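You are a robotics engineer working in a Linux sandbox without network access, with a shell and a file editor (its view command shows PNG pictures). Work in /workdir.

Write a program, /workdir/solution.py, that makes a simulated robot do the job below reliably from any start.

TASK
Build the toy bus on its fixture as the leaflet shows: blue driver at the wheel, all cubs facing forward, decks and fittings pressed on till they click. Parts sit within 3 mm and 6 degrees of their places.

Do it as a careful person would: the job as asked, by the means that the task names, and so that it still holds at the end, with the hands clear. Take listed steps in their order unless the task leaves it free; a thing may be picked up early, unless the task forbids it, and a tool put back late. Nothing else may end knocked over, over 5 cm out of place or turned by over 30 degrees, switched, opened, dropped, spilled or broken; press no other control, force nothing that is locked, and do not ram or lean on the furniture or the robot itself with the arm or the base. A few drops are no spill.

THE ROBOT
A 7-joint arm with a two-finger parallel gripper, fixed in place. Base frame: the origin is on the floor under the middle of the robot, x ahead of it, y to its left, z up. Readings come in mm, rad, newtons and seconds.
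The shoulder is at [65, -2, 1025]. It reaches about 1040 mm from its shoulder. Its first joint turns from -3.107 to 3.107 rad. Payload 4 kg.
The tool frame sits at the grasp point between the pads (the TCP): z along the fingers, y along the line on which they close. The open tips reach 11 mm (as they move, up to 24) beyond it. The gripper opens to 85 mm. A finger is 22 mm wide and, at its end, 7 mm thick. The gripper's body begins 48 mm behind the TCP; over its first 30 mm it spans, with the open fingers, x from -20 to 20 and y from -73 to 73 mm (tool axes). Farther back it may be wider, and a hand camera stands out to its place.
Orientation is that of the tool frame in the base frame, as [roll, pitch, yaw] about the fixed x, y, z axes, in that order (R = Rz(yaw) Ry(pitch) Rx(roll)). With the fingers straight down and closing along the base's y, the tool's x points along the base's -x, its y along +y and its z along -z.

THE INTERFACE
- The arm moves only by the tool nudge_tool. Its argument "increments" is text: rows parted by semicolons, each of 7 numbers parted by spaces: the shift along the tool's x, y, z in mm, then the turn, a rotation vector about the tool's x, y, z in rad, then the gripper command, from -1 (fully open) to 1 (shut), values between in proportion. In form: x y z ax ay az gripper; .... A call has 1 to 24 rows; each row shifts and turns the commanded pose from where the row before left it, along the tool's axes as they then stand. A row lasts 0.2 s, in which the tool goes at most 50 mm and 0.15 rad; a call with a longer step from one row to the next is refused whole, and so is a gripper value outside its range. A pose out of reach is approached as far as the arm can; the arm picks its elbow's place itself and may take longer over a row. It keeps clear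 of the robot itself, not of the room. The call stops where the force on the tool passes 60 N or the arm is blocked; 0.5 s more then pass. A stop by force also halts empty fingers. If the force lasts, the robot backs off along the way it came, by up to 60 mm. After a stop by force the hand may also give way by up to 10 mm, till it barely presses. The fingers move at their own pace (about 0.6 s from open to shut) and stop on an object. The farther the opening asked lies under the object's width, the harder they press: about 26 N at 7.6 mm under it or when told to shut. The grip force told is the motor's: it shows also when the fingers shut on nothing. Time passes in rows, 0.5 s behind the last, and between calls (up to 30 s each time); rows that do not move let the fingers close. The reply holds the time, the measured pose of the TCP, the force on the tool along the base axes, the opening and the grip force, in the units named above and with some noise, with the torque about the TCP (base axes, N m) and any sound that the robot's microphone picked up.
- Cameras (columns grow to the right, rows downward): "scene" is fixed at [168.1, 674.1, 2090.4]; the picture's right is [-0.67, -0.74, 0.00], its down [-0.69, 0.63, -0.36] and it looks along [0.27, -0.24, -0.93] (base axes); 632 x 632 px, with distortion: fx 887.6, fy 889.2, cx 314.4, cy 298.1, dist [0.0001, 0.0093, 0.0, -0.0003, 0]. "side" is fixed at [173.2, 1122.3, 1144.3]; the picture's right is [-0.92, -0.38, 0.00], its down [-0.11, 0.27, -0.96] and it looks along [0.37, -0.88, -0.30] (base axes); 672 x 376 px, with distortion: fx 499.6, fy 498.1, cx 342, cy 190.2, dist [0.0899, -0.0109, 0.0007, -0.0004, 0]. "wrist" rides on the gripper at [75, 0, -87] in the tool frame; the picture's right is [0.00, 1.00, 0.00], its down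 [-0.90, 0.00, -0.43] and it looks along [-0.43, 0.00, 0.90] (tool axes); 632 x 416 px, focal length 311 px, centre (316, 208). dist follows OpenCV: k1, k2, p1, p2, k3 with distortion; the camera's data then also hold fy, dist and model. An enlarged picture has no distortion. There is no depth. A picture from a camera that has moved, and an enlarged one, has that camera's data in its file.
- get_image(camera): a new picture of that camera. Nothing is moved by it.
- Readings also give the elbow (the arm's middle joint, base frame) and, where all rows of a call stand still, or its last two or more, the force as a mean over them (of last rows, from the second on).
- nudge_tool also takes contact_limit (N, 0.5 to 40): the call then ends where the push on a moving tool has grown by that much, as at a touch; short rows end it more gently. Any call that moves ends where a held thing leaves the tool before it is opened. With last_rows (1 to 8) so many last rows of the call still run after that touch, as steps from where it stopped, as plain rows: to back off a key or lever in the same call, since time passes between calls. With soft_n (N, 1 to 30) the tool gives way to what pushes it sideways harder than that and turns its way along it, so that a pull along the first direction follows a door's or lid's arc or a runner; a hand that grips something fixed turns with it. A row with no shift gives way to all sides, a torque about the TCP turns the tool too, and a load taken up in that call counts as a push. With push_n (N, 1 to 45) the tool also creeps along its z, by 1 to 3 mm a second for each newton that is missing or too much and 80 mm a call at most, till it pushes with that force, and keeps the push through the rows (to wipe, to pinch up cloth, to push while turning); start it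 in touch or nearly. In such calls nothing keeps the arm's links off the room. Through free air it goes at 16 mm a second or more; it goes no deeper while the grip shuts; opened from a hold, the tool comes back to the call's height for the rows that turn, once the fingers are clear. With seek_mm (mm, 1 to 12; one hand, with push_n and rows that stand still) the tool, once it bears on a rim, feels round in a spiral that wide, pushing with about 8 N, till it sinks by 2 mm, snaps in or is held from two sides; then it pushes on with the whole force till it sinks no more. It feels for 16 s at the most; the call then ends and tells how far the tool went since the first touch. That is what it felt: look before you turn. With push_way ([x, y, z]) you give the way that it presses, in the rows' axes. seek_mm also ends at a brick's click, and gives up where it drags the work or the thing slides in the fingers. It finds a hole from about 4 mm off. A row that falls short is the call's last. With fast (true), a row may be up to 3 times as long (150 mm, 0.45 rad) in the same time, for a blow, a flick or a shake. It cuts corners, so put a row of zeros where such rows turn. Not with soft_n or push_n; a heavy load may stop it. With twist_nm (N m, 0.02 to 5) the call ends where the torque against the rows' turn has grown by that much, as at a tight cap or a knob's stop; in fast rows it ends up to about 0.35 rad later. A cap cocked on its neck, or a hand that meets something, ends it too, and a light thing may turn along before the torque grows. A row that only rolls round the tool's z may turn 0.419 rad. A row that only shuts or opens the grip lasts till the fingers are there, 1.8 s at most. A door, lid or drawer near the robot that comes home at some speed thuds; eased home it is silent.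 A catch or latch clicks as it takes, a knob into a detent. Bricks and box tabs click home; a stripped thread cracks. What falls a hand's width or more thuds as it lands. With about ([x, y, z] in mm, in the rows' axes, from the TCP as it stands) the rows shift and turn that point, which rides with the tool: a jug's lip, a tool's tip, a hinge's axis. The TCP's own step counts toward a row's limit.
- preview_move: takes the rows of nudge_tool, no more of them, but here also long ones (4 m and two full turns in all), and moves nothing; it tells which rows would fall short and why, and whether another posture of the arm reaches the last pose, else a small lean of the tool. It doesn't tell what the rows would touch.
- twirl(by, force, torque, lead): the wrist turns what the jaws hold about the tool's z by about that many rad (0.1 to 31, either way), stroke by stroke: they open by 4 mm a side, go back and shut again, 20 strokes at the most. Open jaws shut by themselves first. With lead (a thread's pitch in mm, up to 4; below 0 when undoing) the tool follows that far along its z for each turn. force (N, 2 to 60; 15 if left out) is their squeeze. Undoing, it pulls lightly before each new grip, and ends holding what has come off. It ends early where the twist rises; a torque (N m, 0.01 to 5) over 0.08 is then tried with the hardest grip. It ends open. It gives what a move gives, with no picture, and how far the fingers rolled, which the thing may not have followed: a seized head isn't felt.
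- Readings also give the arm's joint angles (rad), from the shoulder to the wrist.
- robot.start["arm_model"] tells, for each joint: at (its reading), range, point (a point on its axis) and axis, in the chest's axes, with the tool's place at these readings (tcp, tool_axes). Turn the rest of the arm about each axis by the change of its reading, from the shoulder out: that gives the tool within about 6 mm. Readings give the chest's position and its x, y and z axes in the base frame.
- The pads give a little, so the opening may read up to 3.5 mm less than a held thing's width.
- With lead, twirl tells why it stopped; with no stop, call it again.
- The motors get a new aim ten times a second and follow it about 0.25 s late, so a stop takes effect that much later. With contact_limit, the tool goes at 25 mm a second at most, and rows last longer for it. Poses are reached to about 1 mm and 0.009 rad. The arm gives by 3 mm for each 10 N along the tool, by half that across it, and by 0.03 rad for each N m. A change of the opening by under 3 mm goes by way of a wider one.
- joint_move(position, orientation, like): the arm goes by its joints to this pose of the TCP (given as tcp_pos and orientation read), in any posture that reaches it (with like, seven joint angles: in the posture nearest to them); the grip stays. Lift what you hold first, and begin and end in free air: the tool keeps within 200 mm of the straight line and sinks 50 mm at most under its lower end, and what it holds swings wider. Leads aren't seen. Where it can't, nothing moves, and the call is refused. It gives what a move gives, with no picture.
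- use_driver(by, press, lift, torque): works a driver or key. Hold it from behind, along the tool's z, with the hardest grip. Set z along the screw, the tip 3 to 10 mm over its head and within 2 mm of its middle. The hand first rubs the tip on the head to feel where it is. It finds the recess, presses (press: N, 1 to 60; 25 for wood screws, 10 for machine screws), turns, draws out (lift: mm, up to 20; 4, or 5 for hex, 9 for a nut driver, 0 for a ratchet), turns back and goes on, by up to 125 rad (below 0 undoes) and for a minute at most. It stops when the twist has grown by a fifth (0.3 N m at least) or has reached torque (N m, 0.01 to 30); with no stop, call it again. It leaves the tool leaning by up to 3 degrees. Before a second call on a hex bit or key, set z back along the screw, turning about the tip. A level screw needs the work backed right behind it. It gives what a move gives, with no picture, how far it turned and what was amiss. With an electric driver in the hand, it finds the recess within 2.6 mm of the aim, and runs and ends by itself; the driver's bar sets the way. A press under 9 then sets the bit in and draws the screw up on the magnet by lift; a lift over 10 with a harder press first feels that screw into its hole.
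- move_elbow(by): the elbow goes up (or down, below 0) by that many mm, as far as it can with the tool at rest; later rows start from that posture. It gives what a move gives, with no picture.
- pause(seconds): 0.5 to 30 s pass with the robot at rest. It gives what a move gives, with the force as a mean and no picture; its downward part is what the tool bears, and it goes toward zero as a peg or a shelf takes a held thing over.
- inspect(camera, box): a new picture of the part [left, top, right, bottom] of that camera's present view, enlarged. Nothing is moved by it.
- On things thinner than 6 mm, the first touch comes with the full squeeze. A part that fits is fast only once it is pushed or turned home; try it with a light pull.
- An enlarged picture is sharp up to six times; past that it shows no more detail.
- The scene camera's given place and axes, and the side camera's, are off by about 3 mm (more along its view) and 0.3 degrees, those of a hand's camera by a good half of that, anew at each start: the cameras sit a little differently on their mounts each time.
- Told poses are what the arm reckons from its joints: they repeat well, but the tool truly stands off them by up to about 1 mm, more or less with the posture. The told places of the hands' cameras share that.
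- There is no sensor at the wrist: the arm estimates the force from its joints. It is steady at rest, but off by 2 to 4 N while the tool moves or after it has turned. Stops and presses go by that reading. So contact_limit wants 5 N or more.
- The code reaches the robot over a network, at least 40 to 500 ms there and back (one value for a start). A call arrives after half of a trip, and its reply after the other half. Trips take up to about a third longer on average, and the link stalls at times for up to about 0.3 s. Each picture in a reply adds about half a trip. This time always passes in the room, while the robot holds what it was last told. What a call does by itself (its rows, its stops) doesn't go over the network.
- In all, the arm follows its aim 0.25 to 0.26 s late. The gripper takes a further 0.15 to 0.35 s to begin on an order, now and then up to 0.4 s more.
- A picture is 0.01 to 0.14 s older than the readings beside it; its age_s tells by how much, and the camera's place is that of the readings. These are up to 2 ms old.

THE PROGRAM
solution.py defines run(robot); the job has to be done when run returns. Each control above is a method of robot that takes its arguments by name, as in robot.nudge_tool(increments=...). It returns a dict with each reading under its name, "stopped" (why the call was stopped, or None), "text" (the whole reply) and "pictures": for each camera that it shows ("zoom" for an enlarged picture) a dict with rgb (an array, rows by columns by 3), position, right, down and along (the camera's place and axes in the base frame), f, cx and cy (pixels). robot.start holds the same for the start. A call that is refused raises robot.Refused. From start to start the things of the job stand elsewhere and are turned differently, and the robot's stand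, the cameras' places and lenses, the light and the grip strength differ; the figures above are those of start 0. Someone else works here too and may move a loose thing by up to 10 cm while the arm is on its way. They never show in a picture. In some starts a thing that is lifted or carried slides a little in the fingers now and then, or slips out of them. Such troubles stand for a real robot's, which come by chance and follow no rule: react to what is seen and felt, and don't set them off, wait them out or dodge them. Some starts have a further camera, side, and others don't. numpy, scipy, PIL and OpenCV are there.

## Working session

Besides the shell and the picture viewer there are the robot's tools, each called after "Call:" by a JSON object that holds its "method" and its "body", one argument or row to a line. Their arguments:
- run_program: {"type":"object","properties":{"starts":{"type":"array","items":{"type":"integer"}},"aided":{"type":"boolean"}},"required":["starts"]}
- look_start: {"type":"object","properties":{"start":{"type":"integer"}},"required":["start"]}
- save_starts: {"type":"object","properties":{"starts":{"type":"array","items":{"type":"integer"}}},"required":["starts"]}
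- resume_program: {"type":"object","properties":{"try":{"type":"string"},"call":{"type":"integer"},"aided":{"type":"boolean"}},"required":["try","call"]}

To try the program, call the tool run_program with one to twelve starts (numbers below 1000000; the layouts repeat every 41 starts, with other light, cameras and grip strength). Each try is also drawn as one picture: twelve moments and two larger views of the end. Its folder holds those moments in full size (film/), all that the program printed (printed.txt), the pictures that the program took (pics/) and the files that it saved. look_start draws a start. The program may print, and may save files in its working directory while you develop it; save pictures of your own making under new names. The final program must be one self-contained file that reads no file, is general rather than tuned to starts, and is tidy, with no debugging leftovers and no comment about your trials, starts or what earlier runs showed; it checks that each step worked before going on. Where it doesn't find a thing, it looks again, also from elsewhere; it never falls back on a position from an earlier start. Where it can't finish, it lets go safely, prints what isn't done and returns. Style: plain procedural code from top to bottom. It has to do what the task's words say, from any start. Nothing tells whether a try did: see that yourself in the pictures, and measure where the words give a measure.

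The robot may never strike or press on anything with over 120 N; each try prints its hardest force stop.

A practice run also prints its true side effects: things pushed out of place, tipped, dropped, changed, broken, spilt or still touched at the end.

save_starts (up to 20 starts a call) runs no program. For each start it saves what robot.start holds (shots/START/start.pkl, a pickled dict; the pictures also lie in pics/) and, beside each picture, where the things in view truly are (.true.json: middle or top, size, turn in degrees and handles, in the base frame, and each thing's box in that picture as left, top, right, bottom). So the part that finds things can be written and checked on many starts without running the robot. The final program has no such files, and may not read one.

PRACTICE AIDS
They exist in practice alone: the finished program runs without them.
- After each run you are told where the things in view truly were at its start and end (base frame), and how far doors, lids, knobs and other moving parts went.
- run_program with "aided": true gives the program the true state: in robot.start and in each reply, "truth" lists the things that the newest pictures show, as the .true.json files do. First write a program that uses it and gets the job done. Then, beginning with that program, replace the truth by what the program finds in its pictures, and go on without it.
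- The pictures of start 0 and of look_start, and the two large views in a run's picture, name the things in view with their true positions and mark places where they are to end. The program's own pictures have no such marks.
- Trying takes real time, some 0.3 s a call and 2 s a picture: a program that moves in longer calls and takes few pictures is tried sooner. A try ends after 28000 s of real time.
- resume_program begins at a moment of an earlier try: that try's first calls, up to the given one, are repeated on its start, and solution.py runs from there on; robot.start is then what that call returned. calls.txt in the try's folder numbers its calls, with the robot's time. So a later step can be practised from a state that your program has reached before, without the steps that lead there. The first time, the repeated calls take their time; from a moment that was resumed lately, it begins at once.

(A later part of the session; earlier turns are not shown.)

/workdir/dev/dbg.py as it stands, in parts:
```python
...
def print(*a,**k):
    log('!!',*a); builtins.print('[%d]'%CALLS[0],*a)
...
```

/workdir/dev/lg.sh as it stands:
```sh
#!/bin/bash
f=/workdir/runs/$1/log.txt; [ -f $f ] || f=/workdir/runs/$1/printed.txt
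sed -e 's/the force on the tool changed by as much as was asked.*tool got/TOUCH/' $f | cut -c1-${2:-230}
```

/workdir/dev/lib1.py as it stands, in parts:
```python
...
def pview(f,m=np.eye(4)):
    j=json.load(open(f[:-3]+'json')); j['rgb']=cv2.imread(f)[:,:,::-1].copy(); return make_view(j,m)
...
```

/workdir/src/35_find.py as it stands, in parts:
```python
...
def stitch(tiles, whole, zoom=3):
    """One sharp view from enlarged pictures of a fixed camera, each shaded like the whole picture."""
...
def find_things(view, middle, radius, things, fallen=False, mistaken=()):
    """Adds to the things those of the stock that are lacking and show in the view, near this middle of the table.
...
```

Call:
{"method": "run_program", "body": {
  "starts": [95,102,42,49,51,52,54,56,58,59,60,62]
}}

```text
start 95: the program ran to its end; ended at 1399 s after 689 calls; force stops 0; side effects: none; picture: runs/024_start95/film.png
truly, at the start (base frame, mm): bus chassis middle [406.0, 661.0, 750.0], turned 128.0 degrees; ballast weight middle [667.0, 474.0, 746.0], turned 154.0 degrees; wheel set middle [465.0, 136.0, 763.0], turned -90.0 degrees; wheel set middle [465.0, 74.0, 763.0], turned -90.0 degrees; windscreen middle [369.0, 512.0, 755.0], turned -50.0 degrees; blue driver cub middle [702.0, 413.0, 761.0], turned 69.0 degrees; green passenger cub middle [636.0, 382.0, 761.0], turned -174.0 degrees; green passenger cub middle [713.0, 261.0, 761.0], turned -9.0 degrees; orange passenger cub middle [648.0, 188.0, 761.0], turned 156.0 degrees; orange passenger cub middle [710.0, 146.0, 761.0], turned 10.0 degrees; orange passenger cub middle [740.0, 60.0, 761.0], turned -16.0 degrees; lower deck middle [557.0, 560.0, 759.0], turned -97.0 degrees; steering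 wheel middle [402.0, 340.0, 748.0], turned -125.0 degrees; deck pillar middle [622.0, 331.0, 765.0], turned 104.0 degrees; deck pillar middle [604.0, 125.0, 765.0], turned 145.0 degrees; deck pillar middle [565.0, 9.0, 765.0], turned 99.0 degrees
truly, at the end (base frame, mm): bus chassis middle [551.0, 340.0, 766.0], turned -90.0 degrees; ballast weight middle [551.0, 340.0, 770.0], turned 90.0 degrees; wheel set middle [551.0, 392.0, 771.0], turned -90.0 degrees; wheel set middle [551.0, 288.0, 771.0], turned -90.0 degrees; windscreen middle [551.0, 309.0, 859.0], turned -89.0 degrees; blue driver cub middle [550.0, 322.0, 803.0], turned 0.0 degrees; green passenger cub middle [550.0, 391.0, 803.0], turned 0.0 degrees; green passenger cub middle [551.0, 357.0, 803.0], turned 0.0 degrees; orange passenger cub middle [550.0, 394.0, 861.0], turned -1.0 degrees; orange passenger cub middle [551.0, 362.0, 861.0], turned 0.0 degrees; orange passenger cub middle [550.0, 329.0, 861.0], turned 0.0 degrees; lower deck middle [551.0, 340.0, 783.0], turned -90.0 degrees; steering wheel middle [551.0, 299.0, 802.0], turned 150.0 degrees; deck pillar middle [531.0, 416.0, 819.0], turned 107.0 degrees; deck pillar middle [532.0, 296.0, 819.0], turned -126.0 degrees; deck pillar middle [570.0, 296.0, 819.0], turned 137.0 degrees
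[689] The bus is built.
[689] END pics 187 t=1399 cpu 136

start 102: the program ran to its end; ended at 1513 s after 778 calls; force stops 0; side effects: none; picture: runs/024_start102/film.png
truly, at the start (base frame, mm): bus chassis middle [453.0, 589.0, 750.0], turned -88.0 degrees; ballast weight middle [648.0, 325.0, 746.0], turned 42.0 degrees; wheel set middle [465.0, 136.0, 763.0], turned -90.0 degrees; wheel set middle [465.0, 74.0, 763.0], turned -90.0 degrees; windscreen middle [384.0, 506.0, 755.0], turned 25.0 degrees; blue driver cub middle [710.0, 310.0, 761.0], turned 64.0 degrees; green passenger cub middle [562.0, 189.0, 761.0], turned -174.0 degrees; green passenger cub middle [583.0, 118.0, 761.0], turned 10.0 degrees; orange passenger cub middle [690.0, 256.0, 761.0], turned -59.0 degrees; orange passenger cub middle [636.0, 187.0, 761.0], turned -137.0 degrees; orange passenger cub middle [628.0, 251.0, 761.0], turned -65.0 degrees; lower deck middle [533.0, 646.0, 759.0], turned -89.0 degrees; steering wheel middle [467.0, 432.0, 748.0], turned -106.0 degrees; deck pillar middle [531.0, 471.0, 765.0], turned 24.0 degrees; deck pillar middle [484.0, 370.0, 765.0], turned 49.0 degrees; deck pillar middle [533.0, -35.0, 765.0], turned -158.0 degrees
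truly, at the end (base frame, mm): bus chassis middle [551.0, 340.0, 766.0], turned -90.0 degrees; ballast weight middle [551.0, 340.0, 770.0], turned 90.0 degrees; wheel set middle [551.0, 392.0, 771.0], turned -90.0 degrees; wheel set middle [550.0, 289.0, 771.0], turned -90.0 degrees; windscreen middle [551.0, 309.0, 859.0], turned 90.0 degrees; blue driver cub middle [551.0, 322.0, 803.0], turned -1.0 degrees; green passenger cub middle [551.0, 392.0, 803.0], turned 1.0 degrees; green passenger cub middle [551.0, 357.0, 803.0], turned -1.0 degrees; orange passenger cub middle [550.0, 362.0, 861.0], turned 0.0 degrees; orange passenger cub middle [551.0, 328.0, 861.0], turned 0.0 degrees; orange passenger cub middle [551.0, 395.0, 861.0], turned 1.0 degrees; lower deck middle [551.0, 340.0, 783.0], turned -90.0 degrees; steering wheel middle [551.0, 299.0, 802.0], turned 150.0 degrees; deck pillar middle [569.0, 416.0, 819.0], turned -5.0 degrees; deck pillar middle [531.0, 416.0, 819.0], turned 139.0 degrees; deck pillar middle [570.0, 296.0, 819.0], turned -136.0 degrees
[778] The bus is built.
[778] END pics 204 t=1513 cpu 203

start 42: the program ran to its end; ended at 1554 s after 723 calls; force stops 0; side effects: none; picture: runs/024_start42/film.png
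truly, at the start (base frame, mm): bus chassis middle [334.0, 550.0, 750.0], turned 27.0 degrees; ballast weight middle [327.0, 144.0, 746.0], turned -53.0 degrees; wheel set middle [415.0, 36.0, 763.0], turned -90.0 degrees; wheel set middle [415.0, -26.0, 763.0], turned -90.0 degrees; windscreen middle [547.0, 592.0, 755.0], turned -57.0 degrees; blue driver cub middle [580.0, 329.0, 761.0], turned -105.0 degrees; green passenger cub middle [613.0, 246.0, 761.0], turned -13.0 degrees; green passenger cub middle [641.0, 148.0, 761.0], turned -35.0 degrees; orange passenger cub middle [580.0, 168.0, 761.0], turned -166.0 degrees; orange passenger cub middle [541.0, 46.0, 761.0], turned 163.0 degrees; orange passenger cub middle [595.0, -25.0, 761.0], turned 180.0 degrees; lower deck middle [468.0, 458.0, 759.0], turned -93.0 degrees; steering wheel middle [327.0, 328.0, 748.0], turned -62.0 degrees; deck pillar middle [358.0, 199.0, 765.0], turned -114.0 degrees; deck pillar middle [632.0, -110.0, 765.0], turned 166.0 degrees; deck pillar middle [489.0, -67.0, 765.0], turned 24.0 degrees
truly, at the end (base frame, mm): bus chassis middle [501.0, 240.0, 766.0], turned -90.0 degrees; ballast weight middle [501.0, 240.0, 770.0], turned -90.0 degrees; wheel set middle [500.0, 293.0, 771.0], turned -90.0 degrees; wheel set middle [502.0, 188.0, 771.0], turned 90.0 degrees; windscreen middle [501.0, 209.0, 859.0], turned 90.0 degrees; blue driver cub middle [501.0, 222.0, 803.0], turned 0.0 degrees; green passenger cub middle [500.0, 292.0, 803.0], turned 1.0 degrees; green passenger cub middle [501.0, 257.0, 803.0], turned 0.0 degrees; orange passenger cub middle [501.0, 295.0, 861.0], turned 1.0 degrees; orange passenger cub middle [501.0, 261.0, 861.0], turned 0.0 degrees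; orange passenger cub middle [501.0, 229.0, 861.0], turned -1.0 degrees; lower deck middle [501.0, 240.0, 783.0], turned -90.0 degrees; steering wheel middle [501.0, 199.0, 802.0], turned -90.0 degrees; deck pillar middle [519.0, 316.0, 819.0], turned -116.0 degrees; deck pillar middle [520.0, 196.0, 819.0], turned -148.0 degrees; deck pillar middle [482.0, 196.0, 819.0], turned -1.0 degrees
[723] The bus is built.
[723] END pics 196 t=1554 cpu 146

start 49: the program ran to its end; ended at 2045 s after 863 calls; force stops 0; side effects: none; picture: runs/024_start49/film.png
truly, at the start (base frame, mm): bus chassis middle [447.0, 438.0, 750.0], turned 103.0 degrees; ballast weight middle [704.0, 289.0, 746.0], turned -63.0 degrees; wheel set middle [465.0, 36.0, 763.0], turned -90.0 degrees; wheel set middle [465.0, -26.0, 763.0], turned -90.0 degrees; windscreen middle [370.0, 345.0, 755.0], turned -8.0 degrees; blue driver cub middle [624.0, 286.0, 761.0], turned 169.0 degrees; green passenger cub middle [695.0, 200.0, 761.0], turned -82.0 degrees; green passenger cub middle [690.0, 122.0, 761.0], turned 136.0 degrees; orange passenger cub middle [506.0, 104.0, 761.0], turned 142.0 degrees; orange passenger cub middle [682.0, 54.0, 761.0], turned -50.0 degrees; orange passenger cub middle [713.0, -60.0, 761.0], turned 25.0 degrees; lower deck middle [577.0, 462.0, 759.0], turned -100.0 degrees; steering wheel middle [467.0, 172.0, 748.0], turned 15.0 degrees; deck pillar middle [398.0, 230.0, 765.0], turned -136.0 degrees; deck pillar middle [517.0, -103.0, 765.0], turned 9.0 degrees; deck pillar middle [546.0, 46.0, 765.0], turned 143.0 degrees
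truly, at the end (base frame, mm): bus chassis middle [550.0, 240.0, 766.0], turned -90.0 degrees; ballast weight middle [551.0, 240.0, 770.0], turned -90.0 degrees; wheel set middle [549.0, 292.0, 771.0], turned -90.0 degrees; wheel set middle [551.0, 188.0, 771.0], turned 90.0 degrees; windscreen middle [370.0, 345.0, 755.0], turned -8.0 degrees; blue driver cub middle [551.0, 221.0, 803.0], turned 0.0 degrees; green passenger cub middle [550.0, 292.0, 803.0], turned 0.0 degrees; green passenger cub middle [550.0, 256.0, 803.0], turned 0.0 degrees; orange passenger cub middle [506.0, 104.0, 761.0], turned 142.0 degrees; orange passenger cub middle [682.0, 54.0, 761.0], turned -50.0 degrees; orange passenger cub middle [713.0, -60.0, 761.0], turned 25.0 degrees; lower deck middle [550.0, 240.0, 783.0], turned -90.0 degrees; steering wheel middle [551.0, 199.0, 802.0], turned 31.0 degrees; deck pillar middle [531.0, 316.0, 819.0], turned -70.0 degrees; deck pillar middle [570.0, 196.0, 819.0], turned 49.0 degrees; deck pillar middle [569.0, 316.0, 819.0], turned -33.0 degrees
[218] Setback: the steering wheel has been moved
[230] STOCK call 219 - 230 lacking {} gone [] new ['steering wheel [434, 242, 740] 0.81']
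[480] Setback: the arm was stopped in row 10: the held thing left the tool; the commanded pose is now the measured one
[493] STOCK call 482 - 493 lacking {} gone [] new ['pillar [560, 43, 747] 0.50 LEAN 90']
[537] Setback: the arm was stopped in row 8: the held thing left the tool; the commanded pose is now the measured one
[550] STOCK call 539 - 550 lacking {} gone [] new ['pillar [544, 12, 747] 0.88 LEAN 90']
[743] Setback: the upper deck offers no grip
[757] STOCK call 744 - 757 lacking {} gone [] new ['upper deck [690, 529, 740] 0.71']
[775] Setback: the upper deck offers no grip
[789] STOCK call 776 - 789 lacking {} gone [] new ['upper deck [686, 525, 740] 0.70']
[796] Setback: the upper deck offers no grip
[810] STOCK call 797 - 810 lacking {} gone [] new ['upper deck [686, 525, 756] 0.75 LEAN 180']
[817] Setback: the upper deck offers no grip
[831] STOCK call 818 - 831 lacking {} gone [] new ['upper deck [686, 525, 756] 0.74 LEAN 180']
[838] Setback: the upper deck offers no grip
[852] STOCK call 839 - 852 lacking {} gone [] new ['upper deck [686, 525, 756] 0.75 LEAN 180']
[859] Setback: the upper deck offers no grip
[863] Not done: upper deck, windscreen, cub, cub, cub
[863] END pics 281 t=2044 cpu 327

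start 51: the program ran to its end; ended at 1265 s after 709 calls; force stops 0; side effects: none; picture: runs/024_start51/film.png
truly, at the start (base frame, mm): bus chassis middle [316.0, 460.0, 750.0], turned 57.0 degrees; ballast weight middle [262.0, 287.0, 746.0], turned -149.0 degrees; wheel set middle [365.0, -14.0, 763.0], turned -90.0 degrees; wheel set middle [365.0, -76.0, 763.0], turned -90.0 degrees; windscreen middle [497.0, -16.0, 755.0], turned 154.0 degrees; blue driver cub middle [526.0, 233.0, 761.0], turned 57.0 degrees; green passenger cub middle [564.0, 137.0, 761.0], turned 57.0 degrees; green passenger cub middle [612.0, 213.0, 761.0], turned -97.0 degrees; orange passenger cub middle [599.0, 27.0, 761.0], turned -180.0 degrees; orange passenger cub middle [478.0, -84.0, 761.0], turned 58.0 degrees; orange passenger cub middle [625.0, -81.0, 761.0], turned -81.0 degrees; lower deck middle [443.0, 413.0, 759.0], turned -94.0 degrees; steering wheel middle [333.0, 234.0, 748.0], turned 102.0 degrees; deck pillar middle [374.0, 153.0, 765.0], turned -1.0 degrees; deck pillar middle [422.0, -135.0, 765.0], turned -149.0 degrees; deck pillar middle [445.0, 36.0, 765.0], turned 166.0 degrees
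truly, at the end (base frame, mm): bus chassis middle [450.0, 190.0, 766.0], turned -90.0 degrees; ballast weight middle [450.0, 191.0, 770.0], turned -90.0 degrees; wheel set middle [450.0, 242.0, 771.0], turned 90.0 degrees; wheel set middle [450.0, 138.0, 771.0], turned 90.0 degrees; windscreen middle [450.0, 160.0, 859.0], turned -90.0 degrees; blue driver cub middle [450.0, 171.0, 803.0], turned 0.0 degrees; green passenger cub middle [451.0, 241.0, 803.0], turned 0.0 degrees; green passenger cub middle [450.0, 207.0, 803.0], turned 1.0 degrees; orange passenger cub middle [450.0, 245.0, 861.0], turned 0.0 degrees; orange passenger cub middle [450.0, 211.0, 861.0], turned 0.0 degrees; orange passenger cub middle [451.0, 179.0, 861.0], turned 1.0 degrees; lower deck middle [450.0, 190.0, 783.0], turned -90.0 degrees; steering wheel middle [450.0, 149.0, 802.0], turned 31.0 degrees; deck pillar middle [431.0, 266.0, 819.0], turned -5.0 degrees; deck pillar middle [469.0, 146.0, 819.0], turned -111.0 degrees; deck pillar middle [469.0, 266.0, 819.0], turned 168.0 degrees
[709] The bus is built.
[709] END pics 189 t=1265 cpu 140

start 52: the program ran to its end; ended at 1568 s after 806 calls; force stops 0; side effects: none; picture: runs/024_start52/film.png
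truly, at the start (base frame, mm): bus chassis middle [461.0, 387.0, 750.0], turned 107.0 degrees; ballast weight middle [525.0, 517.0, 746.0], turned -125.0 degrees; wheel set middle [515.0, -14.0, 763.0], turned -90.0 degrees; wheel set middle [515.0, -76.0, 763.0], turned -90.0 degrees; windscreen middle [718.0, 358.0, 755.0], turned -11.0 degrees; blue driver cub middle [749.0, 302.0, 761.0], turned 8.0 degrees; green passenger cub middle [664.0, 189.0, 761.0], turned 8.0 degrees; green passenger cub middle [679.0, 104.0, 761.0], turned 97.0 degrees; orange passenger cub middle [521.0, 95.0, 761.0], turned 133.0 degrees; orange passenger cub middle [744.0, 146.0, 761.0], turned 4.0 degrees; orange passenger cub middle [628.0, -69.0, 761.0], turned -74.0 degrees; lower deck middle [595.0, 440.0, 759.0], turned -92.0 degrees; steering wheel middle [513.0, 260.0, 748.0], turned 18.0 degrees; deck pillar middle [448.0, -129.0, 765.0], turned -79.0 degrees; deck pillar middle [391.0, 32.0, 765.0], turned 173.0 degrees; deck pillar middle [664.0, 238.0, 765.0], turned 155.0 degrees
truly, at the end (base frame, mm): bus chassis middle [601.0, 190.0, 766.0], turned -90.0 degrees; ballast weight middle [601.0, 191.0, 770.0], turned -90.0 degrees; wheel set middle [601.0, 242.0, 771.0], turned 90.0 degrees; wheel set middle [602.0, 138.0, 771.0], turned 90.0 degrees; windscreen middle [601.0, 159.0, 859.0], turned 90.0 degrees; blue driver cub middle [601.0, 172.0, 803.0], turned 0.0 degrees; green passenger cub middle [601.0, 206.0, 803.0], turned 1.0 degrees; green passenger cub middle [600.0, 242.0, 803.0], turned 0.0 degrees; orange passenger cub middle [601.0, 245.0, 861.0], turned 1.0 degrees; orange passenger cub middle [601.0, 212.0, 861.0], turned 0.0 degrees; orange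 passenger cub middle [601.0, 179.0, 861.0], turned 0.0 degrees; lower deck middle [601.0, 190.0, 783.0], turned -90.0 degrees; steering wheel middle [601.0, 149.0, 802.0], turned 30.0 degrees; deck pillar middle [620.0, 146.0, 819.0], turned -48.0 degrees; deck pillar middle [619.0, 266.0, 819.0], turned -154.0 degrees; deck pillar middle [581.0, 266.0, 819.0], turned -3.0 degrees
[40] Setback: the chassis has been moved
[52] STOCK call 41 - 52 lacking {} gone [] new ['chassis [401, 398, 740] 0.76']
[806] The bus is built.
[806] END pics 218 t=1568 cpu 195

start 54: the program ran to its end; ended at 1479 s after 784 calls; force stops 0; side effects: none; picture: runs/024_start54/film.png
truly, at the start (base frame, mm): bus chassis middle [406.0, 661.0, 750.0], turned 128.0 degrees; ballast weight middle [667.0, 474.0, 746.0], turned 154.0 degrees; wheel set middle [465.0, 136.0, 763.0], turned -90.0 degrees; wheel set middle [465.0, 74.0, 763.0], turned -90.0 degrees; windscreen middle [369.0, 512.0, 755.0], turned -50.0 degrees; blue driver cub middle [702.0, 413.0, 761.0], turned 69.0 degrees; green passenger cub middle [636.0, 382.0, 761.0], turned -174.0 degrees; green passenger cub middle [713.0, 261.0, 761.0], turned -9.0 degrees; orange passenger cub middle [648.0, 188.0, 761.0], turned 156.0 degrees; orange passenger cub middle [710.0, 146.0, 761.0], turned 10.0 degrees; orange passenger cub middle [740.0, 60.0, 761.0], turned -16.0 degrees; lower deck middle [557.0, 560.0, 759.0], turned -97.0 degrees; steering wheel middle [402.0, 340.0, 748.0], turned -125.0 degrees; deck pillar middle [622.0, 331.0, 765.0], turned 104.0 degrees; deck pillar middle [604.0, 125.0, 765.0], turned 145.0 degrees; deck pillar middle [565.0, 9.0, 765.0], turned 99.0 degrees
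truly, at the end (base frame, mm): bus chassis middle [550.0, 340.0, 766.0], turned -90.0 degrees; ballast weight middle [551.0, 340.0, 770.0], turned 90.0 degrees; wheel set middle [551.0, 391.0, 771.0], turned -90.0 degrees; wheel set middle [551.0, 288.0, 771.0], turned -90.0 degrees; windscreen middle [551.0, 309.0, 859.0], turned -90.0 degrees; blue driver cub middle [551.0, 322.0, 803.0], turned 0.0 degrees; green passenger cub middle [551.0, 391.0, 803.0], turned 0.0 degrees; green passenger cub middle [551.0, 356.0, 803.0], turned 0.0 degrees; orange passenger cub middle [551.0, 394.0, 861.0], turned 0.0 degrees; orange passenger cub middle [551.0, 361.0, 861.0], turned -1.0 degrees; orange passenger cub middle [550.0, 328.0, 861.0], turned 0.0 degrees; lower deck middle [550.0, 340.0, 783.0], turned -90.0 degrees; steering wheel middle [550.0, 299.0, 802.0], turned 31.0 degrees; deck pillar middle [531.0, 416.0, 819.0], turned 161.0 degrees; deck pillar middle [531.0, 296.0, 819.0], turned 144.0 degrees; deck pillar middle [569.0, 296.0, 819.0], turned 138.0 degrees
[240] Setback: the steering wheel isn't between the fingers as it should be
[252] STOCK call 241 - 252 lacking {} gone ['bonnet'] new ['bonnet [437, 362, 762] 0.80 LEAN 156', 'steering wheel [402, 340, 741] 0.40']
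[598] Setback: the arm didn't get to its goal
[608] Setback: the arm didn't get to its goal
[618] Setback: the arm didn't get to its goal
[784] The bus is built.
[784] END pics 210 t=1479 cpu 168

start 56: the program ran to its end; ended at 1839 s after 821 calls; force stops 0; side effects: none; picture: runs/024_start56/film.png
truly, at the start (base frame, mm): bus chassis middle [416.0, 598.0, 750.0], turned -49.0 degrees; ballast weight middle [624.0, 317.0, 746.0], turned -57.0 degrees; wheel set middle [465.0, 86.0, 763.0], turned -90.0 degrees; wheel set middle [465.0, 24.0, 763.0], turned -90.0 degrees; windscreen middle [624.0, 435.0, 755.0], turned 83.0 degrees; blue driver cub middle [709.0, 424.0, 761.0], turned 53.0 degrees; green passenger cub middle [655.0, 399.0, 761.0], turned 14.0 degrees; green passenger cub middle [622.0, 247.0, 761.0], turned 116.0 degrees; orange passenger cub middle [613.0, 194.0, 761.0], turned -58.0 degrees; orange passenger cub middle [518.0, 164.0, 761.0], turned 52.0 degrees; orange passenger cub middle [698.0, 121.0, 761.0], turned -59.0 degrees; lower deck middle [541.0, 525.0, 759.0], turned -88.0 degrees; steering wheel middle [476.0, 369.0, 748.0], turned 23.0 degrees; deck pillar middle [696.0, 359.0, 765.0], turned -17.0 degrees; deck pillar middle [413.0, 186.0, 765.0], turned -16.0 degrees; deck pillar middle [609.0, 79.0, 765.0], turned -80.0 degrees
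truly, at the end (base frame, mm): bus chassis middle [551.0, 290.0, 766.0], turned -90.0 degrees; ballast weight middle [551.0, 290.0, 770.0], turned -90.0 degrees; wheel set middle [551.0, 343.0, 771.0], turned -90.0 degrees; wheel set middle [551.0, 239.0, 771.0], turned -90.0 degrees; windscreen middle [551.0, 260.0, 859.0], turned 91.0 degrees; blue driver cub middle [551.0, 271.0, 803.0], turned 0.0 degrees; green passenger cub middle [550.0, 307.0, 803.0], turned 1.0 degrees; green passenger cub middle [551.0, 342.0, 803.0], turned 0.0 degrees; orange passenger cub middle [550.0, 345.0, 861.0], turned 1.0 degrees; orange passenger cub middle [551.0, 279.0, 861.0], turned 1.0 degrees; orange passenger cub middle [551.0, 311.0, 861.0], turned 0.0 degrees; lower deck middle [551.0, 290.0, 783.0], turned -90.0 degrees; steering wheel middle [551.0, 249.0, 802.0], turned 29.0 degrees; deck pillar middle [569.0, 366.0, 819.0], turned -18.0 degrees; deck pillar middle [532.0, 246.0, 819.0], turned -72.0 degrees; deck pillar middle [570.0, 246.0, 819.0], turned -53.0 degrees
[77] Setback: the arm was stopped in row 7: the held thing left the tool; the commanded pose is now the measured one
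[90] STOCK call 79 - 90 lacking {} gone [] new ['ballast [629, 319, 740] 0.66']
[821] The bus is built.
[821] END pics 225 t=1838 cpu 217

start 58: the program ran to its end; ended at 1379 s after 687 calls; force stops 0; side effects: none; picture: runs/024_start58/film.png
truly, at the start (base frame, mm): bus chassis middle [498.0, 456.0, 750.0], turned 122.0 degrees; ballast weight middle [485.0, 38.0, 746.0], turned 14.0 degrees; wheel set middle [515.0, -64.0, 763.0], turned -90.0 degrees; wheel set middle [515.0, -126.0, 763.0], turned -90.0 degrees; windscreen middle [378.0, 94.0, 755.0], turned 145.0 degrees; blue driver cub middle [696.0, 159.0, 761.0], turned -175.0 degrees; green passenger cub middle [698.0, 56.0, 761.0], turned -72.0 degrees; green passenger cub middle [781.0, 36.0, 761.0], turned 89.0 degrees; orange passenger cub middle [699.0, -9.0, 761.0], turned 4.0 degrees; orange passenger cub middle [729.0, -60.0, 761.0], turned 134.0 degrees; orange passenger cub middle [834.0, -177.0, 761.0], turned -143.0 degrees; lower deck middle [613.0, 430.0, 759.0], turned -90.0 degrees; steering wheel middle [470.0, 182.0, 748.0], turned -17.0 degrees; deck pillar middle [450.0, -167.0, 765.0], turned 58.0 degrees; deck pillar middle [653.0, 21.0, 765.0], turned 146.0 degrees; deck pillar middle [666.0, -135.0, 765.0], turned -83.0 degrees
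truly, at the end (base frame, mm): bus chassis middle [600.0, 140.0, 766.0], turned -90.0 degrees; ballast weight middle [600.0, 141.0, 770.0], turned 90.0 degrees; wheel set middle [600.0, 192.0, 771.0], turned 90.0 degrees; wheel set middle [600.0, 88.0, 771.0], turned 90.0 degrees; windscreen middle [600.0, 110.0, 859.0], turned -90.0 degrees; blue driver cub middle [600.0, 122.0, 803.0], turned 0.0 degrees; green passenger cub middle [600.0, 192.0, 803.0], turned 0.0 degrees; green passenger cub middle [600.0, 157.0, 803.0], turned 0.0 degrees; orange passenger cub middle [601.0, 195.0, 861.0], turned -1.0 degrees; orange passenger cub middle [600.0, 162.0, 861.0], turned 0.0 degrees; orange passenger cub middle [600.0, 129.0, 861.0], turned 0.0 degrees; lower deck middle [600.0, 140.0, 783.0], turned -90.0 degrees; steering wheel middle [600.0, 99.0, 802.0], turned -89.0 degrees; deck pillar middle [619.0, 96.0, 819.0], turned 92.0 degrees; deck pillar middle [581.0, 216.0, 819.0], turned 110.0 degrees; deck pillar middle [619.0, 216.0, 819.0], turned -53.0 degrees
[687] The bus is built.
[687] END pics 187 t=1379 cpu 131

start 59: the program ran to its end; ended at 1788 s after 726 calls; force stops 0; side effects: none; picture: runs/024_start59/film.png
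truly, at the start (base frame, mm): bus chassis middle [408.0, 478.0, 750.0], turned 133.0 degrees; ballast weight middle [419.0, 143.0, 746.0], turned -17.0 degrees; wheel set middle [465.0, -14.0, 763.0], turned -90.0 degrees; wheel set middle [465.0, -76.0, 763.0], turned -90.0 degrees; windscreen middle [623.0, 120.0, 755.0], turned 115.0 degrees; blue driver cub middle [700.0, 290.0, 761.0], turned 74.0 degrees; green passenger cub middle [702.0, 134.0, 761.0], turned -61.0 degrees; green passenger cub middle [509.0, 56.0, 761.0], turned -25.0 degrees; orange passenger cub middle [484.0, 123.0, 761.0], turned -18.0 degrees; orange passenger cub middle [587.0, 41.0, 761.0], turned -33.0 degrees; orange passenger cub middle [618.0, -106.0, 761.0], turned 38.0 degrees; lower deck middle [561.0, 444.0, 759.0], turned -92.0 degrees; steering wheel middle [477.0, 253.0, 748.0], turned 173.0 degrees; deck pillar middle [610.0, 283.0, 765.0], turned -136.0 degrees; deck pillar middle [337.0, -135.0, 765.0], turned -23.0 degrees; deck pillar middle [341.0, 61.0, 765.0], turned 27.0 degrees
truly, at the end (base frame, mm): bus chassis middle [551.0, 190.0, 766.0], turned -90.0 degrees; ballast weight middle [550.0, 191.0, 770.0], turned 90.0 degrees; wheel set middle [551.0, 242.0, 771.0], turned 90.0 degrees; wheel set middle [550.0, 138.0, 771.0], turned 90.0 degrees; windscreen middle [623.0, 120.0, 755.0], turned 115.0 degrees; blue driver cub middle [551.0, 172.0, 803.0], turned 0.0 degrees; green passenger cub middle [551.0, 207.0, 803.0], turned 0.0 degrees; green passenger cub middle [551.0, 242.0, 803.0], turned 0.0 degrees; orange passenger cub middle [437.0, 131.0, 761.0], turned -90.0 degrees; orange passenger cub middle [587.0, 41.0, 761.0], turned -33.0 degrees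; orange passenger cub middle [618.0, -106.0, 761.0], turned 38.0 degrees; lower deck middle [551.0, 190.0, 783.0], turned -90.0 degrees; steering wheel middle [551.0, 149.0, 802.0], turned 150.0 degrees; deck pillar middle [532.0, 266.0, 819.0], turned -77.0 degrees; deck pillar middle [570.0, 146.0, 819.0], turned 42.0 degrees; deck pillar middle [532.0, 146.0, 819.0], turned 24.0 degrees
[617] Setback: the upper deck offers no grip
[631] STOCK call 618 - 631 lacking {} gone [] new ['upper deck [664, 448, 756] 0.69 LEAN 180']
[638] Setback: the upper deck offers no grip
[652] STOCK call 639 - 652 lacking {} gone [] new ['upper deck [664, 448, 756] 0.70 LEAN 180']
[659] Setback: the upper deck offers no grip
[673] STOCK call 660 - 673 lacking {} gone [] new ['upper deck [664, 448, 756] 0.70 LEAN 180']
[680] Setback: the upper deck offers no grip
[694] STOCK call 681 - 694 lacking {} gone [] new ['upper deck [664, 448, 756] 0.71 LEAN 180']
[701] Setback: the upper deck offers no grip
[715] STOCK call 702 - 715 lacking {} gone [] new ['upper deck [664, 448, 756] 0.71 LEAN 180']
[722] Setback: the upper deck offers no grip
[726] Not done: upper deck, windscreen, cub, cub, cub
[726] END pics 222 t=1788 cpu 303

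start 60: the program did not end by itself; ended at 17 s after 13 calls; force stops 0; side effects: none; picture: runs/024_start60/film.png
truly, at the start (base frame, mm): bus chassis middle [383.0, 328.0, 750.0], turned 5.0 degrees; ballast weight middle [302.0, 229.0, 746.0], turned 147.0 degrees; wheel set middle [415.0, -64.0, 763.0], turned -90.0 degrees; wheel set middle [415.0, -126.0, 763.0], turned -90.0 degrees; windscreen middle [632.0, 156.0, 755.0], turned 172.0 degrees; blue driver cub middle [595.0, 221.0, 761.0], turned 56.0 degrees; green passenger cub middle [577.0, 120.0, 761.0], turned 77.0 degrees; green passenger cub middle [531.0, 17.0, 761.0], turned -65.0 degrees; orange passenger cub middle [626.0, 13.0, 761.0], turned -94.0 degrees; orange passenger cub middle [579.0, 22.0, 761.0], turned -117.0 degrees; orange passenger cub middle [486.0, -199.0, 761.0], turned 73.0 degrees; lower deck middle [517.0, 384.0, 759.0], turned -92.0 degrees; steering wheel middle [430.0, 234.0, 748.0], turned 97.0 degrees; deck pillar middle [378.0, 190.0, 765.0], turned -79.0 degrees; deck pillar middle [476.0, 2.0, 765.0], turned 96.0 degrees; deck pillar middle [336.0, -91.0, 765.0], turned -136.0 degrees
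truly, at the end (base frame, mm): bus chassis middle [383.0, 328.0, 750.0], turned 5.0 degrees; ballast weight middle [302.0, 229.0, 746.0], turned 147.0 degrees; wheel set middle [415.0, -64.0, 763.0], turned -90.0 degrees; wheel set middle [415.0, -126.0, 763.0], turned -90.0 degrees; windscreen middle [632.0, 156.0, 755.0], turned 172.0 degrees; blue driver cub middle [595.0, 221.0, 761.0], turned 56.0 degrees; green passenger cub middle [577.0, 120.0, 761.0], turned 77.0 degrees; green passenger cub middle [531.0, 17.0, 761.0], turned -65.0 degrees; orange passenger cub middle [626.0, 13.0, 761.0], turned -94.0 degrees; orange passenger cub middle [579.0, 22.0, 761.0], turned -117.0 degrees; orange passenger cub middle [486.0, -199.0, 761.0], turned 73.0 degrees; lower deck middle [517.0, 384.0, 759.0], turned -92.0 degrees; steering wheel middle [430.0, 234.0, 748.0], turned 97.0 degrees; deck pillar middle [378.0, 190.0, 765.0], turned -79.0 degrees; deck pillar middle [476.0, 2.0, 765.0], turned 96.0 degrees; deck pillar middle [336.0, -91.0, 765.0], turned -136.0 degrees

start 62: the program ran to its end; ended at 1326 s after 703 calls; force stops 0; side effects: none; picture: runs/024_start62/film.png
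truly, at the start (base frame, mm): bus chassis middle [436.0, 363.0, 750.0], turned -99.0 degrees; ballast weight middle [425.0, 232.0, 746.0], turned 106.0 degrees; wheel set middle [465.0, -14.0, 763.0], turned -90.0 degrees; wheel set middle [465.0, -76.0, 763.0], turned -90.0 degrees; windscreen middle [385.0, 484.0, 755.0], turned 40.0 degrees; blue driver cub middle [617.0, 255.0, 761.0], turned -47.0 degrees; green passenger cub middle [671.0, 252.0, 761.0], turned 23.0 degrees; green passenger cub middle [665.0, 86.0, 761.0], turned 53.0 degrees; orange passenger cub middle [570.0, -4.0, 761.0], turned 75.0 degrees; orange passenger cub middle [661.0, -39.0, 761.0], turned 114.0 degrees; orange passenger cub middle [662.0, 30.0, 761.0], turned -147.0 degrees; lower deck middle [537.0, 430.0, 759.0], turned -94.0 degrees; steering wheel middle [458.0, 168.0, 748.0], turned 92.0 degrees; deck pillar middle [523.0, 309.0, 765.0], turned -120.0 degrees; deck pillar middle [644.0, -124.0, 765.0], turned -7.0 degrees; deck pillar middle [529.0, 53.0, 765.0], turned -115.0 degrees
truly, at the end (base frame, mm): bus chassis middle [550.0, 190.0, 766.0], turned -90.0 degrees; ballast weight middle [550.0, 191.0, 770.0], turned 90.0 degrees; wheel set middle [550.0, 242.0, 771.0], turned 90.0 degrees; wheel set middle [550.0, 138.0, 771.0], turned 90.0 degrees; windscreen middle [550.0, 159.0, 859.0], turned 90.0 degrees; blue driver cub middle [550.0, 172.0, 803.0], turned 0.0 degrees; green passenger cub middle [551.0, 242.0, 803.0], turned 0.0 degrees; green passenger cub middle [550.0, 206.0, 803.0], turned 1.0 degrees; orange passenger cub middle [550.0, 245.0, 861.0], turned -1.0 degrees; orange passenger cub middle [550.0, 179.0, 861.0], turned 0.0 degrees;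 orange passenger cub middle [550.0, 212.0, 861.0], turned -1.0 degrees; lower deck middle [550.0, 190.0, 783.0], turned -90.0 degrees; steering wheel middle [550.0, 149.0, 802.0], turned 150.0 degrees; deck pillar middle [531.0, 266.0, 819.0], turned -95.0 degrees; deck pillar middle [531.0, 146.0, 819.0], turned -7.0 degrees; deck pillar middle [569.0, 266.0, 819.0], turned -102.0 degrees
[703] The bus is built.
[703] END pics 189 t=1326 cpu 139
```

```bash
cd /workdir; ls runs/024_start60 runs/024_start60/pics; cat runs/024_start60/printed.txt runs/024_start60/calls.txt; echo; dev/lg.sh 024_start49 250 | grep -v move_elbow | sed -n '/STEP 15/,$p' | head -50; dev/lg.sh 024_start59 250 | grep -v move_elbow | sed -n '/STEP 15/,$p' | head -40
```

```text
runs/024_start60:
calls.txt
film
film.png
pics
printed.txt
solution.py

runs/024_start60/pics:
000_scene.json
000_scene.png
000_side.json
000_side.png
000_wrist.json
000_wrist.png
005_scene.json
005_scene.png
006_zoom.json
006_zoom.png
007_zoom.json
007_zoom.png
008_zoom.json
008_zoom.png
009_zoom.json
009_zoom.png
010_zoom.json
010_zoom.png
011_zoom.json
011_zoom.png
012_zoom.json
012_zoom.png
013_zoom.json
013_zoom.png
014_zoom.json
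014_zoom.png
1 1.1 s nudge_tool
2 10.1 s joint_move
3 13.0 s nudge_tool
4 13.3 s get_image
5 13.7 s inspect
6 14.2 s inspect
7 14.6 s inspect
8 15.0 s inspect
9 15.5 s inspect
10 15.9 s inspect
11 16.3 s inspect
12 16.8 s inspect
13 17.2 s inspect

STEP 15 ('upper deck', None, 'lower deck', (-16, 0, 72)) call 675 t=1489 cpu 166
 check_bus call 675
  fit[681] check_fit lower deck a=0.51 d= [-0.29  0.54  1.22  1.12  2.02 -0.35]
  fit[687] check_bus cub a=0.70 d= [-0.76  0.23  4.2  -0.25 -0.47  0.01]
  fit[693] check_fit cub a=0.62 d= [ 0.18 -0.24  0.5   0.46 -0.13  0.24]
  fit[693] check_bus cub a=0.57 d= [-0.05  0.25  1.58  1.61  0.67  0.85]
  fit[693] check_bus cub a=0.59 d= [ 0.23  0.64  0.37  2.58 -0.1  -1.77]
  fit[699] look_over upper deck a=0.72 d= [-0.17 -0.75  0.64 -0.   -0.   -0.14]
  SLIDE upper deck [688.77 529.09 739.89] [701.76  40.45 778.1    0.    -0.   -21.  ] [702.32  40.8  777.73   0.    -0.    -5.  ] 19
  slid to [617.45 474.83 739.89]
  fit[710] look_over upper deck a=0.01 d= [ 6.24 -1.67  2.22 -0.   -0.   10.  ]
  fit[710] FREE look_over upper deck a=0.82 d= [71.3  54.65  0.88 -0.01  0.06  0.05]
     lean 0 bottom 0.8
  SLIDE upper deck [688.77 529.49 740.29] [700.99  39.   778.51   0.    -0.   -20.  ] [701.8   39.17 778.06  -0.    -0.    -4.  ] 19
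  slid to [618.06 474.02 740.29]
  fit[721] look_over upper deck a=0.01 d= [ 6.14  3.88  1.56 -0.   -0.   -9.56]
  fit[721] FREE look_over upper deck a=0.82 d= [70.88 55.57  0.34  0.02  0.1   0.03]
     lean 0 bottom 0.6
  SLIDE upper deck [688.95 529.61 740.29] [703.83  41.91 778.47   0.    -0.   -22.  ] [698.39  42.44 778.23   0.    -0.    -7.  ] 19
  slid to [616.59 475.09 740.29]
  fit[732] look_over upper deck a=0.01 d= [ 4.79  6.28  2.46 -0.   -0.   -7.84]
  fit[732] FREE look_over upper deck a=0.73 d= [ 73.06  54.62   0.26 166.14  68.83  -2.78]
     lean 178 bottom -0.3
  SLIDE upper deck [689.88 529.82 756.95] [700.66  43.18 779.04   0.    -0.   -24.  ] [697.86  44.05 778.77  -0.    -0.    -5.  ] 23
  slid to [602.02 462.81 756.95]
  fit[743] look_over upper deck a=0.01 d= [  5.6    0.98   0.42   4.96   2.55 179.86]
  fit[743] FREE look_over upper deck a=0.37 d= [ 75.97  58.23   9.69  40.14 -94.58   0.03]
     lean 79 bottom -9.6
!! Setback: the upper deck offers no grip
!! STOCK call 744 - 757 lacking {} gone [] new ['upper deck [690, 529, 740] 0.71']
  fit[764] look_over upper deck a=0.76 d= [-0.65  0.53  0.89  0.   -0.    0.31]
  SLIDE upper deck [689.63 529.34 739.69] [701.64  37.59 777.93   0.    -0.   -19.  ] [696.94  37.59 777.46   0.    -0.    -4.  ] 19
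  slid to [617.88 474.15 739.69]
  fit[775] look_over upper deck a=0.01 d= [ 5.29  4.81  2.08  0.   -0.    9.02]
  fit[775] FREE look_over upper deck a=0.81 d= [67.88 51.79  0.57  0.05 -0.1  -0.29]
     lean 0 bottom 0.3
!! Setback: the upper deck offers no grip
!! STOCK call 776 - 789 lacking {} gone [] new ['upper deck [686, 525, 740] 0.70']
  fit[796] look_over upper deck a=0.74 d= [-0.59  0.76  0.81  0.   -0.    0.25]
!! Setback: the upper deck offers no grip
!! STOCK call 797 - 810 lacking {} gone [] new ['upper deck [686, 525, 756] 0.75 LEAN 180']
  fit[817] look_over upper deck a=0.68 d= [  -0.52    0.3     1.29    0.1     0.09 -179.78]
  fit[817] FREE look_over upper deck a=0.74 d= [  -0.58    0.43    1.13   67.79 -166.54    0.15]
     lean 0 bottom 0.8
!! Setback: the upper deck offers no grip
!! STOCK call 818 - 831 lacking {} gone [] new ['upper deck [686, 525, 756] 0.74 LEAN 180']
  fit[838] look_over upper deck a=0.72 d= [  -0.65    0.44    1.19    0.1     0.09 -179.8 ]
  fit[838] FREE look_over upper deck a=0.78 d= [  -0.71    0.5     1.1    67.93 -166.68    0.12]
     lean 0 bottom 0.8
!! Setback: the upper deck offers no grip
STEP 15 ('upper deck', None, 'lower deck', (-16, 0, 72)) call 533 t=1198 cpu 125
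 check_bus call 533
  fit[539] check_fit lower deck a=0.65 d= [ 0.47  0.14  1.35  0.29 -0.01  0.3 ]
  fit[545] check_bus cub a=0.65 d= [-0.09 -0.18  0.91  0.26  0.74 -0.43]
  fit[545] check_bus cub a=0.65 d= [ 0.1   0.24  0.47  1.62 -0.34 -1.04]
  fit[545] check_bus cub a=0.74 d= [-0.25  0.01  1.22  0.2   0.64  1.65]
  fit[551] look_over upper deck a=0.73 d= [-0.37  0.26  1.06 -0.   -0.   -0.07]
  SLIDE upper deck [669.93 452.48 740.08] [698.19  36.94 778.15   0.    -0.   -11.  ] [700.19  37.03 777.7    0.    -0.    -2.  ] 11
  slid to [629.66 422.9  740.08]
  fit[562] look_over upper deck a=0.14 d= [  -2.37    3.82    1.39    0.     -0.   -176.74]
  fit[562] FREE look_over upper deck a=0.75 d= [43.78 30.63  0.47 -0.25 -0.3   2.86]
     lean 0 bottom -0.0
  SLIDE upper deck [673.34 453.49 740.48] [701.18  38.43 778.58   0.    -0.   -12.  ] [697.25  38.43 778.25   0.    -0.    -4.  ] 11
  slid to [633.36 422.27 740.48]
  fit[573] look_over upper deck a=0.15 d= [-6.25  5.8   1.25 -0.   -0.    0.09]
  fit[573] FREE look_over upper deck a=0.82 d= [40.14 31.14  0.85  0.03 -0.09  0.04]
     lean 0 bottom 1.2
  SLIDE upper deck [673.5  453.44 740.48] [702.6   35.22 778.53   0.    -0.   -10.  ] [698.96  34.98 778.1    0.    -0.    -2.  ] 11
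  slid to [634.92 422.25 740.48]
  fit[584] look_over upper deck a=0.05 d= [ -0.49   7.34   0.08  -0.    -0.   176.57]
  fit[584] FREE look_over upper deck a=0.73 d= [32.41 26.76 -0.22 -0.37 -1.06 -0.46]
     lean 1 bottom -1.1
  SLIDE upper deck [667.12 448.84 740.48] [698.97  39.89 778.58   0.    -0.   -12.  ] [700.87  40.   778.18   0.    -0.    -3.  ] 11
  slid to [629.15 417.94 740.48]
  fit[595] look_over upper deck a=0.13 d= [  -5.93   -4.68    1.44    0.     -0.   -174.89]
  fit[595] FREE look_over upper deck a=0.75 d= [35.88 30.42 -0.19 -0.62 -0.41  4.56]
     lean 1 bottom -0.7
  SLIDE upper deck [664.96 448.27 740.48] [701.03  38.55 778.53  -0.    -0.   -10.  ] [697.47  38.22 778.1    0.    -0.    -2.  ] 11
  slid to [628.77 414.36 740.48]
  fit[606] look_over upper deck a=0.14 d= [-5.49 -0.05  1.44 -0.   -0.    0.08]
  fit[606] FREE look_over upper deck a=0.79 d= [36.31 34.03  0.65 -0.04 -0.12 -0.01]
     lean 0 bottom 0.9
  SLIDE upper deck [665.09 448.35 740.48] [698.16  33.73 778.5    0.    -0.    -9.  ] [701.06  33.05 777.92   0.    -0.    -0.  ] 11
  slid to [628.45 413.91 740.48]
  fit[617] look_over upper deck a=0.13 d= [-4.98 -0.56  1.11 -0.   -0.   -0.41]
  fit[617] FREE look_over upper deck a=0.82 d= [36.54 34.07  0.46 -0.03 -0.2  -0.45]
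     lean 0 bottom 0.6
!! Setback: the upper deck offers no grip
!! STOCK call 618 - 631 lacking {} gone [] new ['upper deck [664, 448, 756] 0.69 LEAN 180']
  fit[638] look_over upper deck a=0.83 d= [  0.62  -0.28   1.2   -0.09  -0.1  179.6 ]
```

```bash
cd /workdir; cat > dev/t1.py <<'E'
import faulthandler; faulthandler.enable()
exec(open('/workdir/dev/lib1.py').read())
import resource
fs=sorted(glob.glob('runs/024_start60/pics/*.png'))[3:]
t=time.time()
v=stitch([pview(f) for f in fs[1:10]],pview(fs[0]))
th=[]
find_things(v,np.array([600,200,740.]),650,th)
print(time.time()-t,resource.getrusage(0).ru_maxrss/1e3,'MB')
for x in th: print(x['kind'],x['T'][:3,3],round(x['score'],2))
E
timeout 300 python3 dev/t1.py; free -m; nproc; ls -la --time-style=full-iso runs/024_start60 runs/024_start60/pics | head -20; ls -la --time-style=full-iso runs/024_start*/printed.txt
```

```text
15.548181533813477 1121.152 MB
leaflet [709.16 168.61 739.8 ] 0.67
chassis [381.28 334.44 739.4 ] 0.75
lower deck [515.52 391.15 739.5 ] 0.81
upper deck [626.17 364.36 739.4 ] 0.76
wheel set [ 414.77 -119.74  742.7 ] 0.68
wheel set [414.57 -57.89 742.7 ] 0.71
fixture [499.19 146.39 739.8 ] 0.83
stand [414.68 -88.47 739.8 ] 0.54
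bonnet [ 293.16 -135.74  739.5 ] 0.6
cub [ 485.21 -192.46  739.5 ] 0.73
cub [576.14 126.61 739.5 ] 0.62
cub [593.33 228.01 739.5 ] 0.7
cub [626.73  19.44 739.5 ] 0.72
cub [578.93  27.83 739.5 ] 0.7
cub [531.53  23.45 739.5 ] 0.66
flower [ 588.42 -130.16  739.6 ] 0.71
windscreen [631.54 162.92 739.6 ] 0.78
steering wheel [428.42 239.88 739.8 ] 0.64
pillar [335.37 -85.26 739.8 ] 0.53
pillar [420.69  31.66 739.8 ] 0.52
pillar [475.86   8.02 739.8 ] 0.51
pillar [376.59 195.57 739.8 ] 0.47
ballast [300.43 234.82 739.6 ] 0.68
               total        used        free      shared  buff/cache   available
Mem:            3984         367        3429          13         432        3617
Swap:              0           0           0
2
runs/024_start60:
total 1084
drwxr-xr-x  4 agent agent   4096 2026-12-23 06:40:23.782482385 +0000 .
drwxr-xr-x 97 agent agent   4096 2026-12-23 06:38:58.030478285 +0000 ..
-rw-r--r--  1 agent agent    235 1970-01-01 00:00:00.000000000 +0000 calls.txt
drwxr-xr-x  2 agent agent   4096 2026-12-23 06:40:23.578482375 +0000 film
-rw-r--r--  1 agent agent 983480 1970-01-01 00:00:00.000000000 +0000 film.png
drwxr-xr-x  2 agent agent   4096 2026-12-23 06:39:23.930638748 +0000 pics
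-rw-r--r--  1 agent agent      0 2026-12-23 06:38:56.198307953 +0000 printed.txt
-rw-r--r--  1 agent agent 100705 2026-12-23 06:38:55.617053357 +0000 solution.py

runs/024_start60/pics:
total 6676
drwxr-xr-x 2 agent agent   4096 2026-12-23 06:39:23.930638748 +0000 .
drwxr-xr-x 4 agent agent   4096 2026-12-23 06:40:23.782482385 +0000 ..
-rw-r--r-- 1 agent agent    271 1970-01-01 00:00:00.000000000 +0000 000_scene.json
-rw-r--r-- 1 agent agent 599304 1970-01-01 00:00:00.000000000 +0000 000_scene.png
-rw-r--r-- 1 agent agent    274 1970-01-01 00:00:00.000000000 +0000 000_side.json
-rw-r--r-- 1 agent agent 356723 1970-01-01 00:00:00.000000000 +0000 000_side.png
-rw-r--r-- 1 agent agent    194 1970-01-01 00:00:00.000000000 +0000 000_wrist.json
-rw-r--r-- 1 agent agent   58 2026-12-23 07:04:44.492636558 +0000 runs/024_start102/printed.txt
-rw-r--r-- 1 agent agent   58 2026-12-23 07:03:00.414547240 +0000 runs/024_start42/printed.txt
-rw-r--r-- 1 agent agent 1369 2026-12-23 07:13:58.128365569 +0000 runs/024_start49/printed.txt
-rw-r--r-- 1 agent agent   58 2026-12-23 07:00:26.150539865 +0000 runs/024_start51/printed.txt
-rw-r--r-- 1 agent agent  179 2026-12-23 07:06:17.033632495 +0000 runs/024_start52/printed.txt
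-rw-r--r-- 1 agent agent  410 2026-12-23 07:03:17.642548064 +0000 runs/024_start54/printed.txt
-rw-r--r-- 1 agent agent  255 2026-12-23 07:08:51.152596730 +0000 runs/024_start56/printed.txt
-rw-r--r-- 1 agent agent   58 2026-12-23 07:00:22.618539696 +0000 runs/024_start58/printed.txt
-rw-r--r-- 1 agent agent  833 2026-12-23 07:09:02.295073653 +0000 runs/024_start59/printed.txt
-rw-r--r-- 1 agent agent    0 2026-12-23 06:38:56.198307953 +0000 runs/024_start60/printed.txt
-rw-r--r-- 1 agent agent   58 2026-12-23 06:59:59.530538593 +0000 runs/024_start62/printed.txt
-rw-r--r-- 1 agent agent   58 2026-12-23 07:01:26.910542770 +0000 runs/024_start95/printed.txt
```

```bash
cd /workdir; dmesg 2>/dev/null | tail -3; cat /sys/fs/cgroup/memory.events 2>/dev/null; cat > dev/t1.py <<'E'
exec(open('/workdir/dev/lib1.py').read())
import resource,tracemalloc
print('base',resource.getrusage(0).ru_maxrss/1e3)
fs=sorted(glob.glob('runs/024_start60/pics/*.png'))[3:]
PK={}
def wrapm(n):
    f=globals()[n]
    def g(*a,**k):
        c=tracemalloc.get_traced_memory()[0]; tracemalloc.reset_peak(); t=time.time(); r=f(*a,**k); p=tracemalloc.get_traced_memory()[1]
        o=PK.get(n,(0,0,0)); PK[n]=(max(o[0],(p-c)/1e6),o[1]+time.time()-t,max(o[2],c/1e6)); return r
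    globals()[n]=g
for n in ['from_above','search','slopes','paint_maps','table_top','stitch','first_hits','spread','refine']: wrapm(n)
tracemalloc.start()
t=time.time()
v=stitch([pview(f) for f in fs[1:10]],pview(fs[0]))
th=[]
find_things(v,np.array([600,200,740.]),650,th)
print(time.time()-t,resource.getrusage(0).ru_maxrss/1e3,'MB')
for k,x in PK.items(): print(k,np.round(x,1))
print([round(x['score'],2) for x in th])
E
timeout 300 python3 dev/t1.py
```

```text
base 95.028
21.998408317565918 1121.344 MB
stitch [31.2  0.3 12. ]
from_above [1014.4    5.9  120.4]
slopes [ 65.    0.3 137. ]
table_top [74.   0.2 15.1]
spread [ 13.1   0.3 129.1]
paint_maps [ 28.2   1.6 137. ]
first_hits [  1.1   4.8 144.1]
search [ 61.8   1.8 122.8]
refine [  0.6   3.8 137. ]
[np.float64(0.67), np.float64(0.75), np.float64(0.81), np.float64(0.76), np.float64(0.68), np.float64(0.71), np.float64(0.83), np.float64(0.54), np.float64(0.6), np.float64(0.73), np.float64(0.62), np.float64(0.7), np.float64(0.72), np.float64(0.7), np.float64(0.66), np.float64(0.71), np.float64(0.78), np.float64(0.64), np.float64(0.53), np.float64(0.52), np.float64(0.51), np.float64(0.47), np.float64(0.68)]
```

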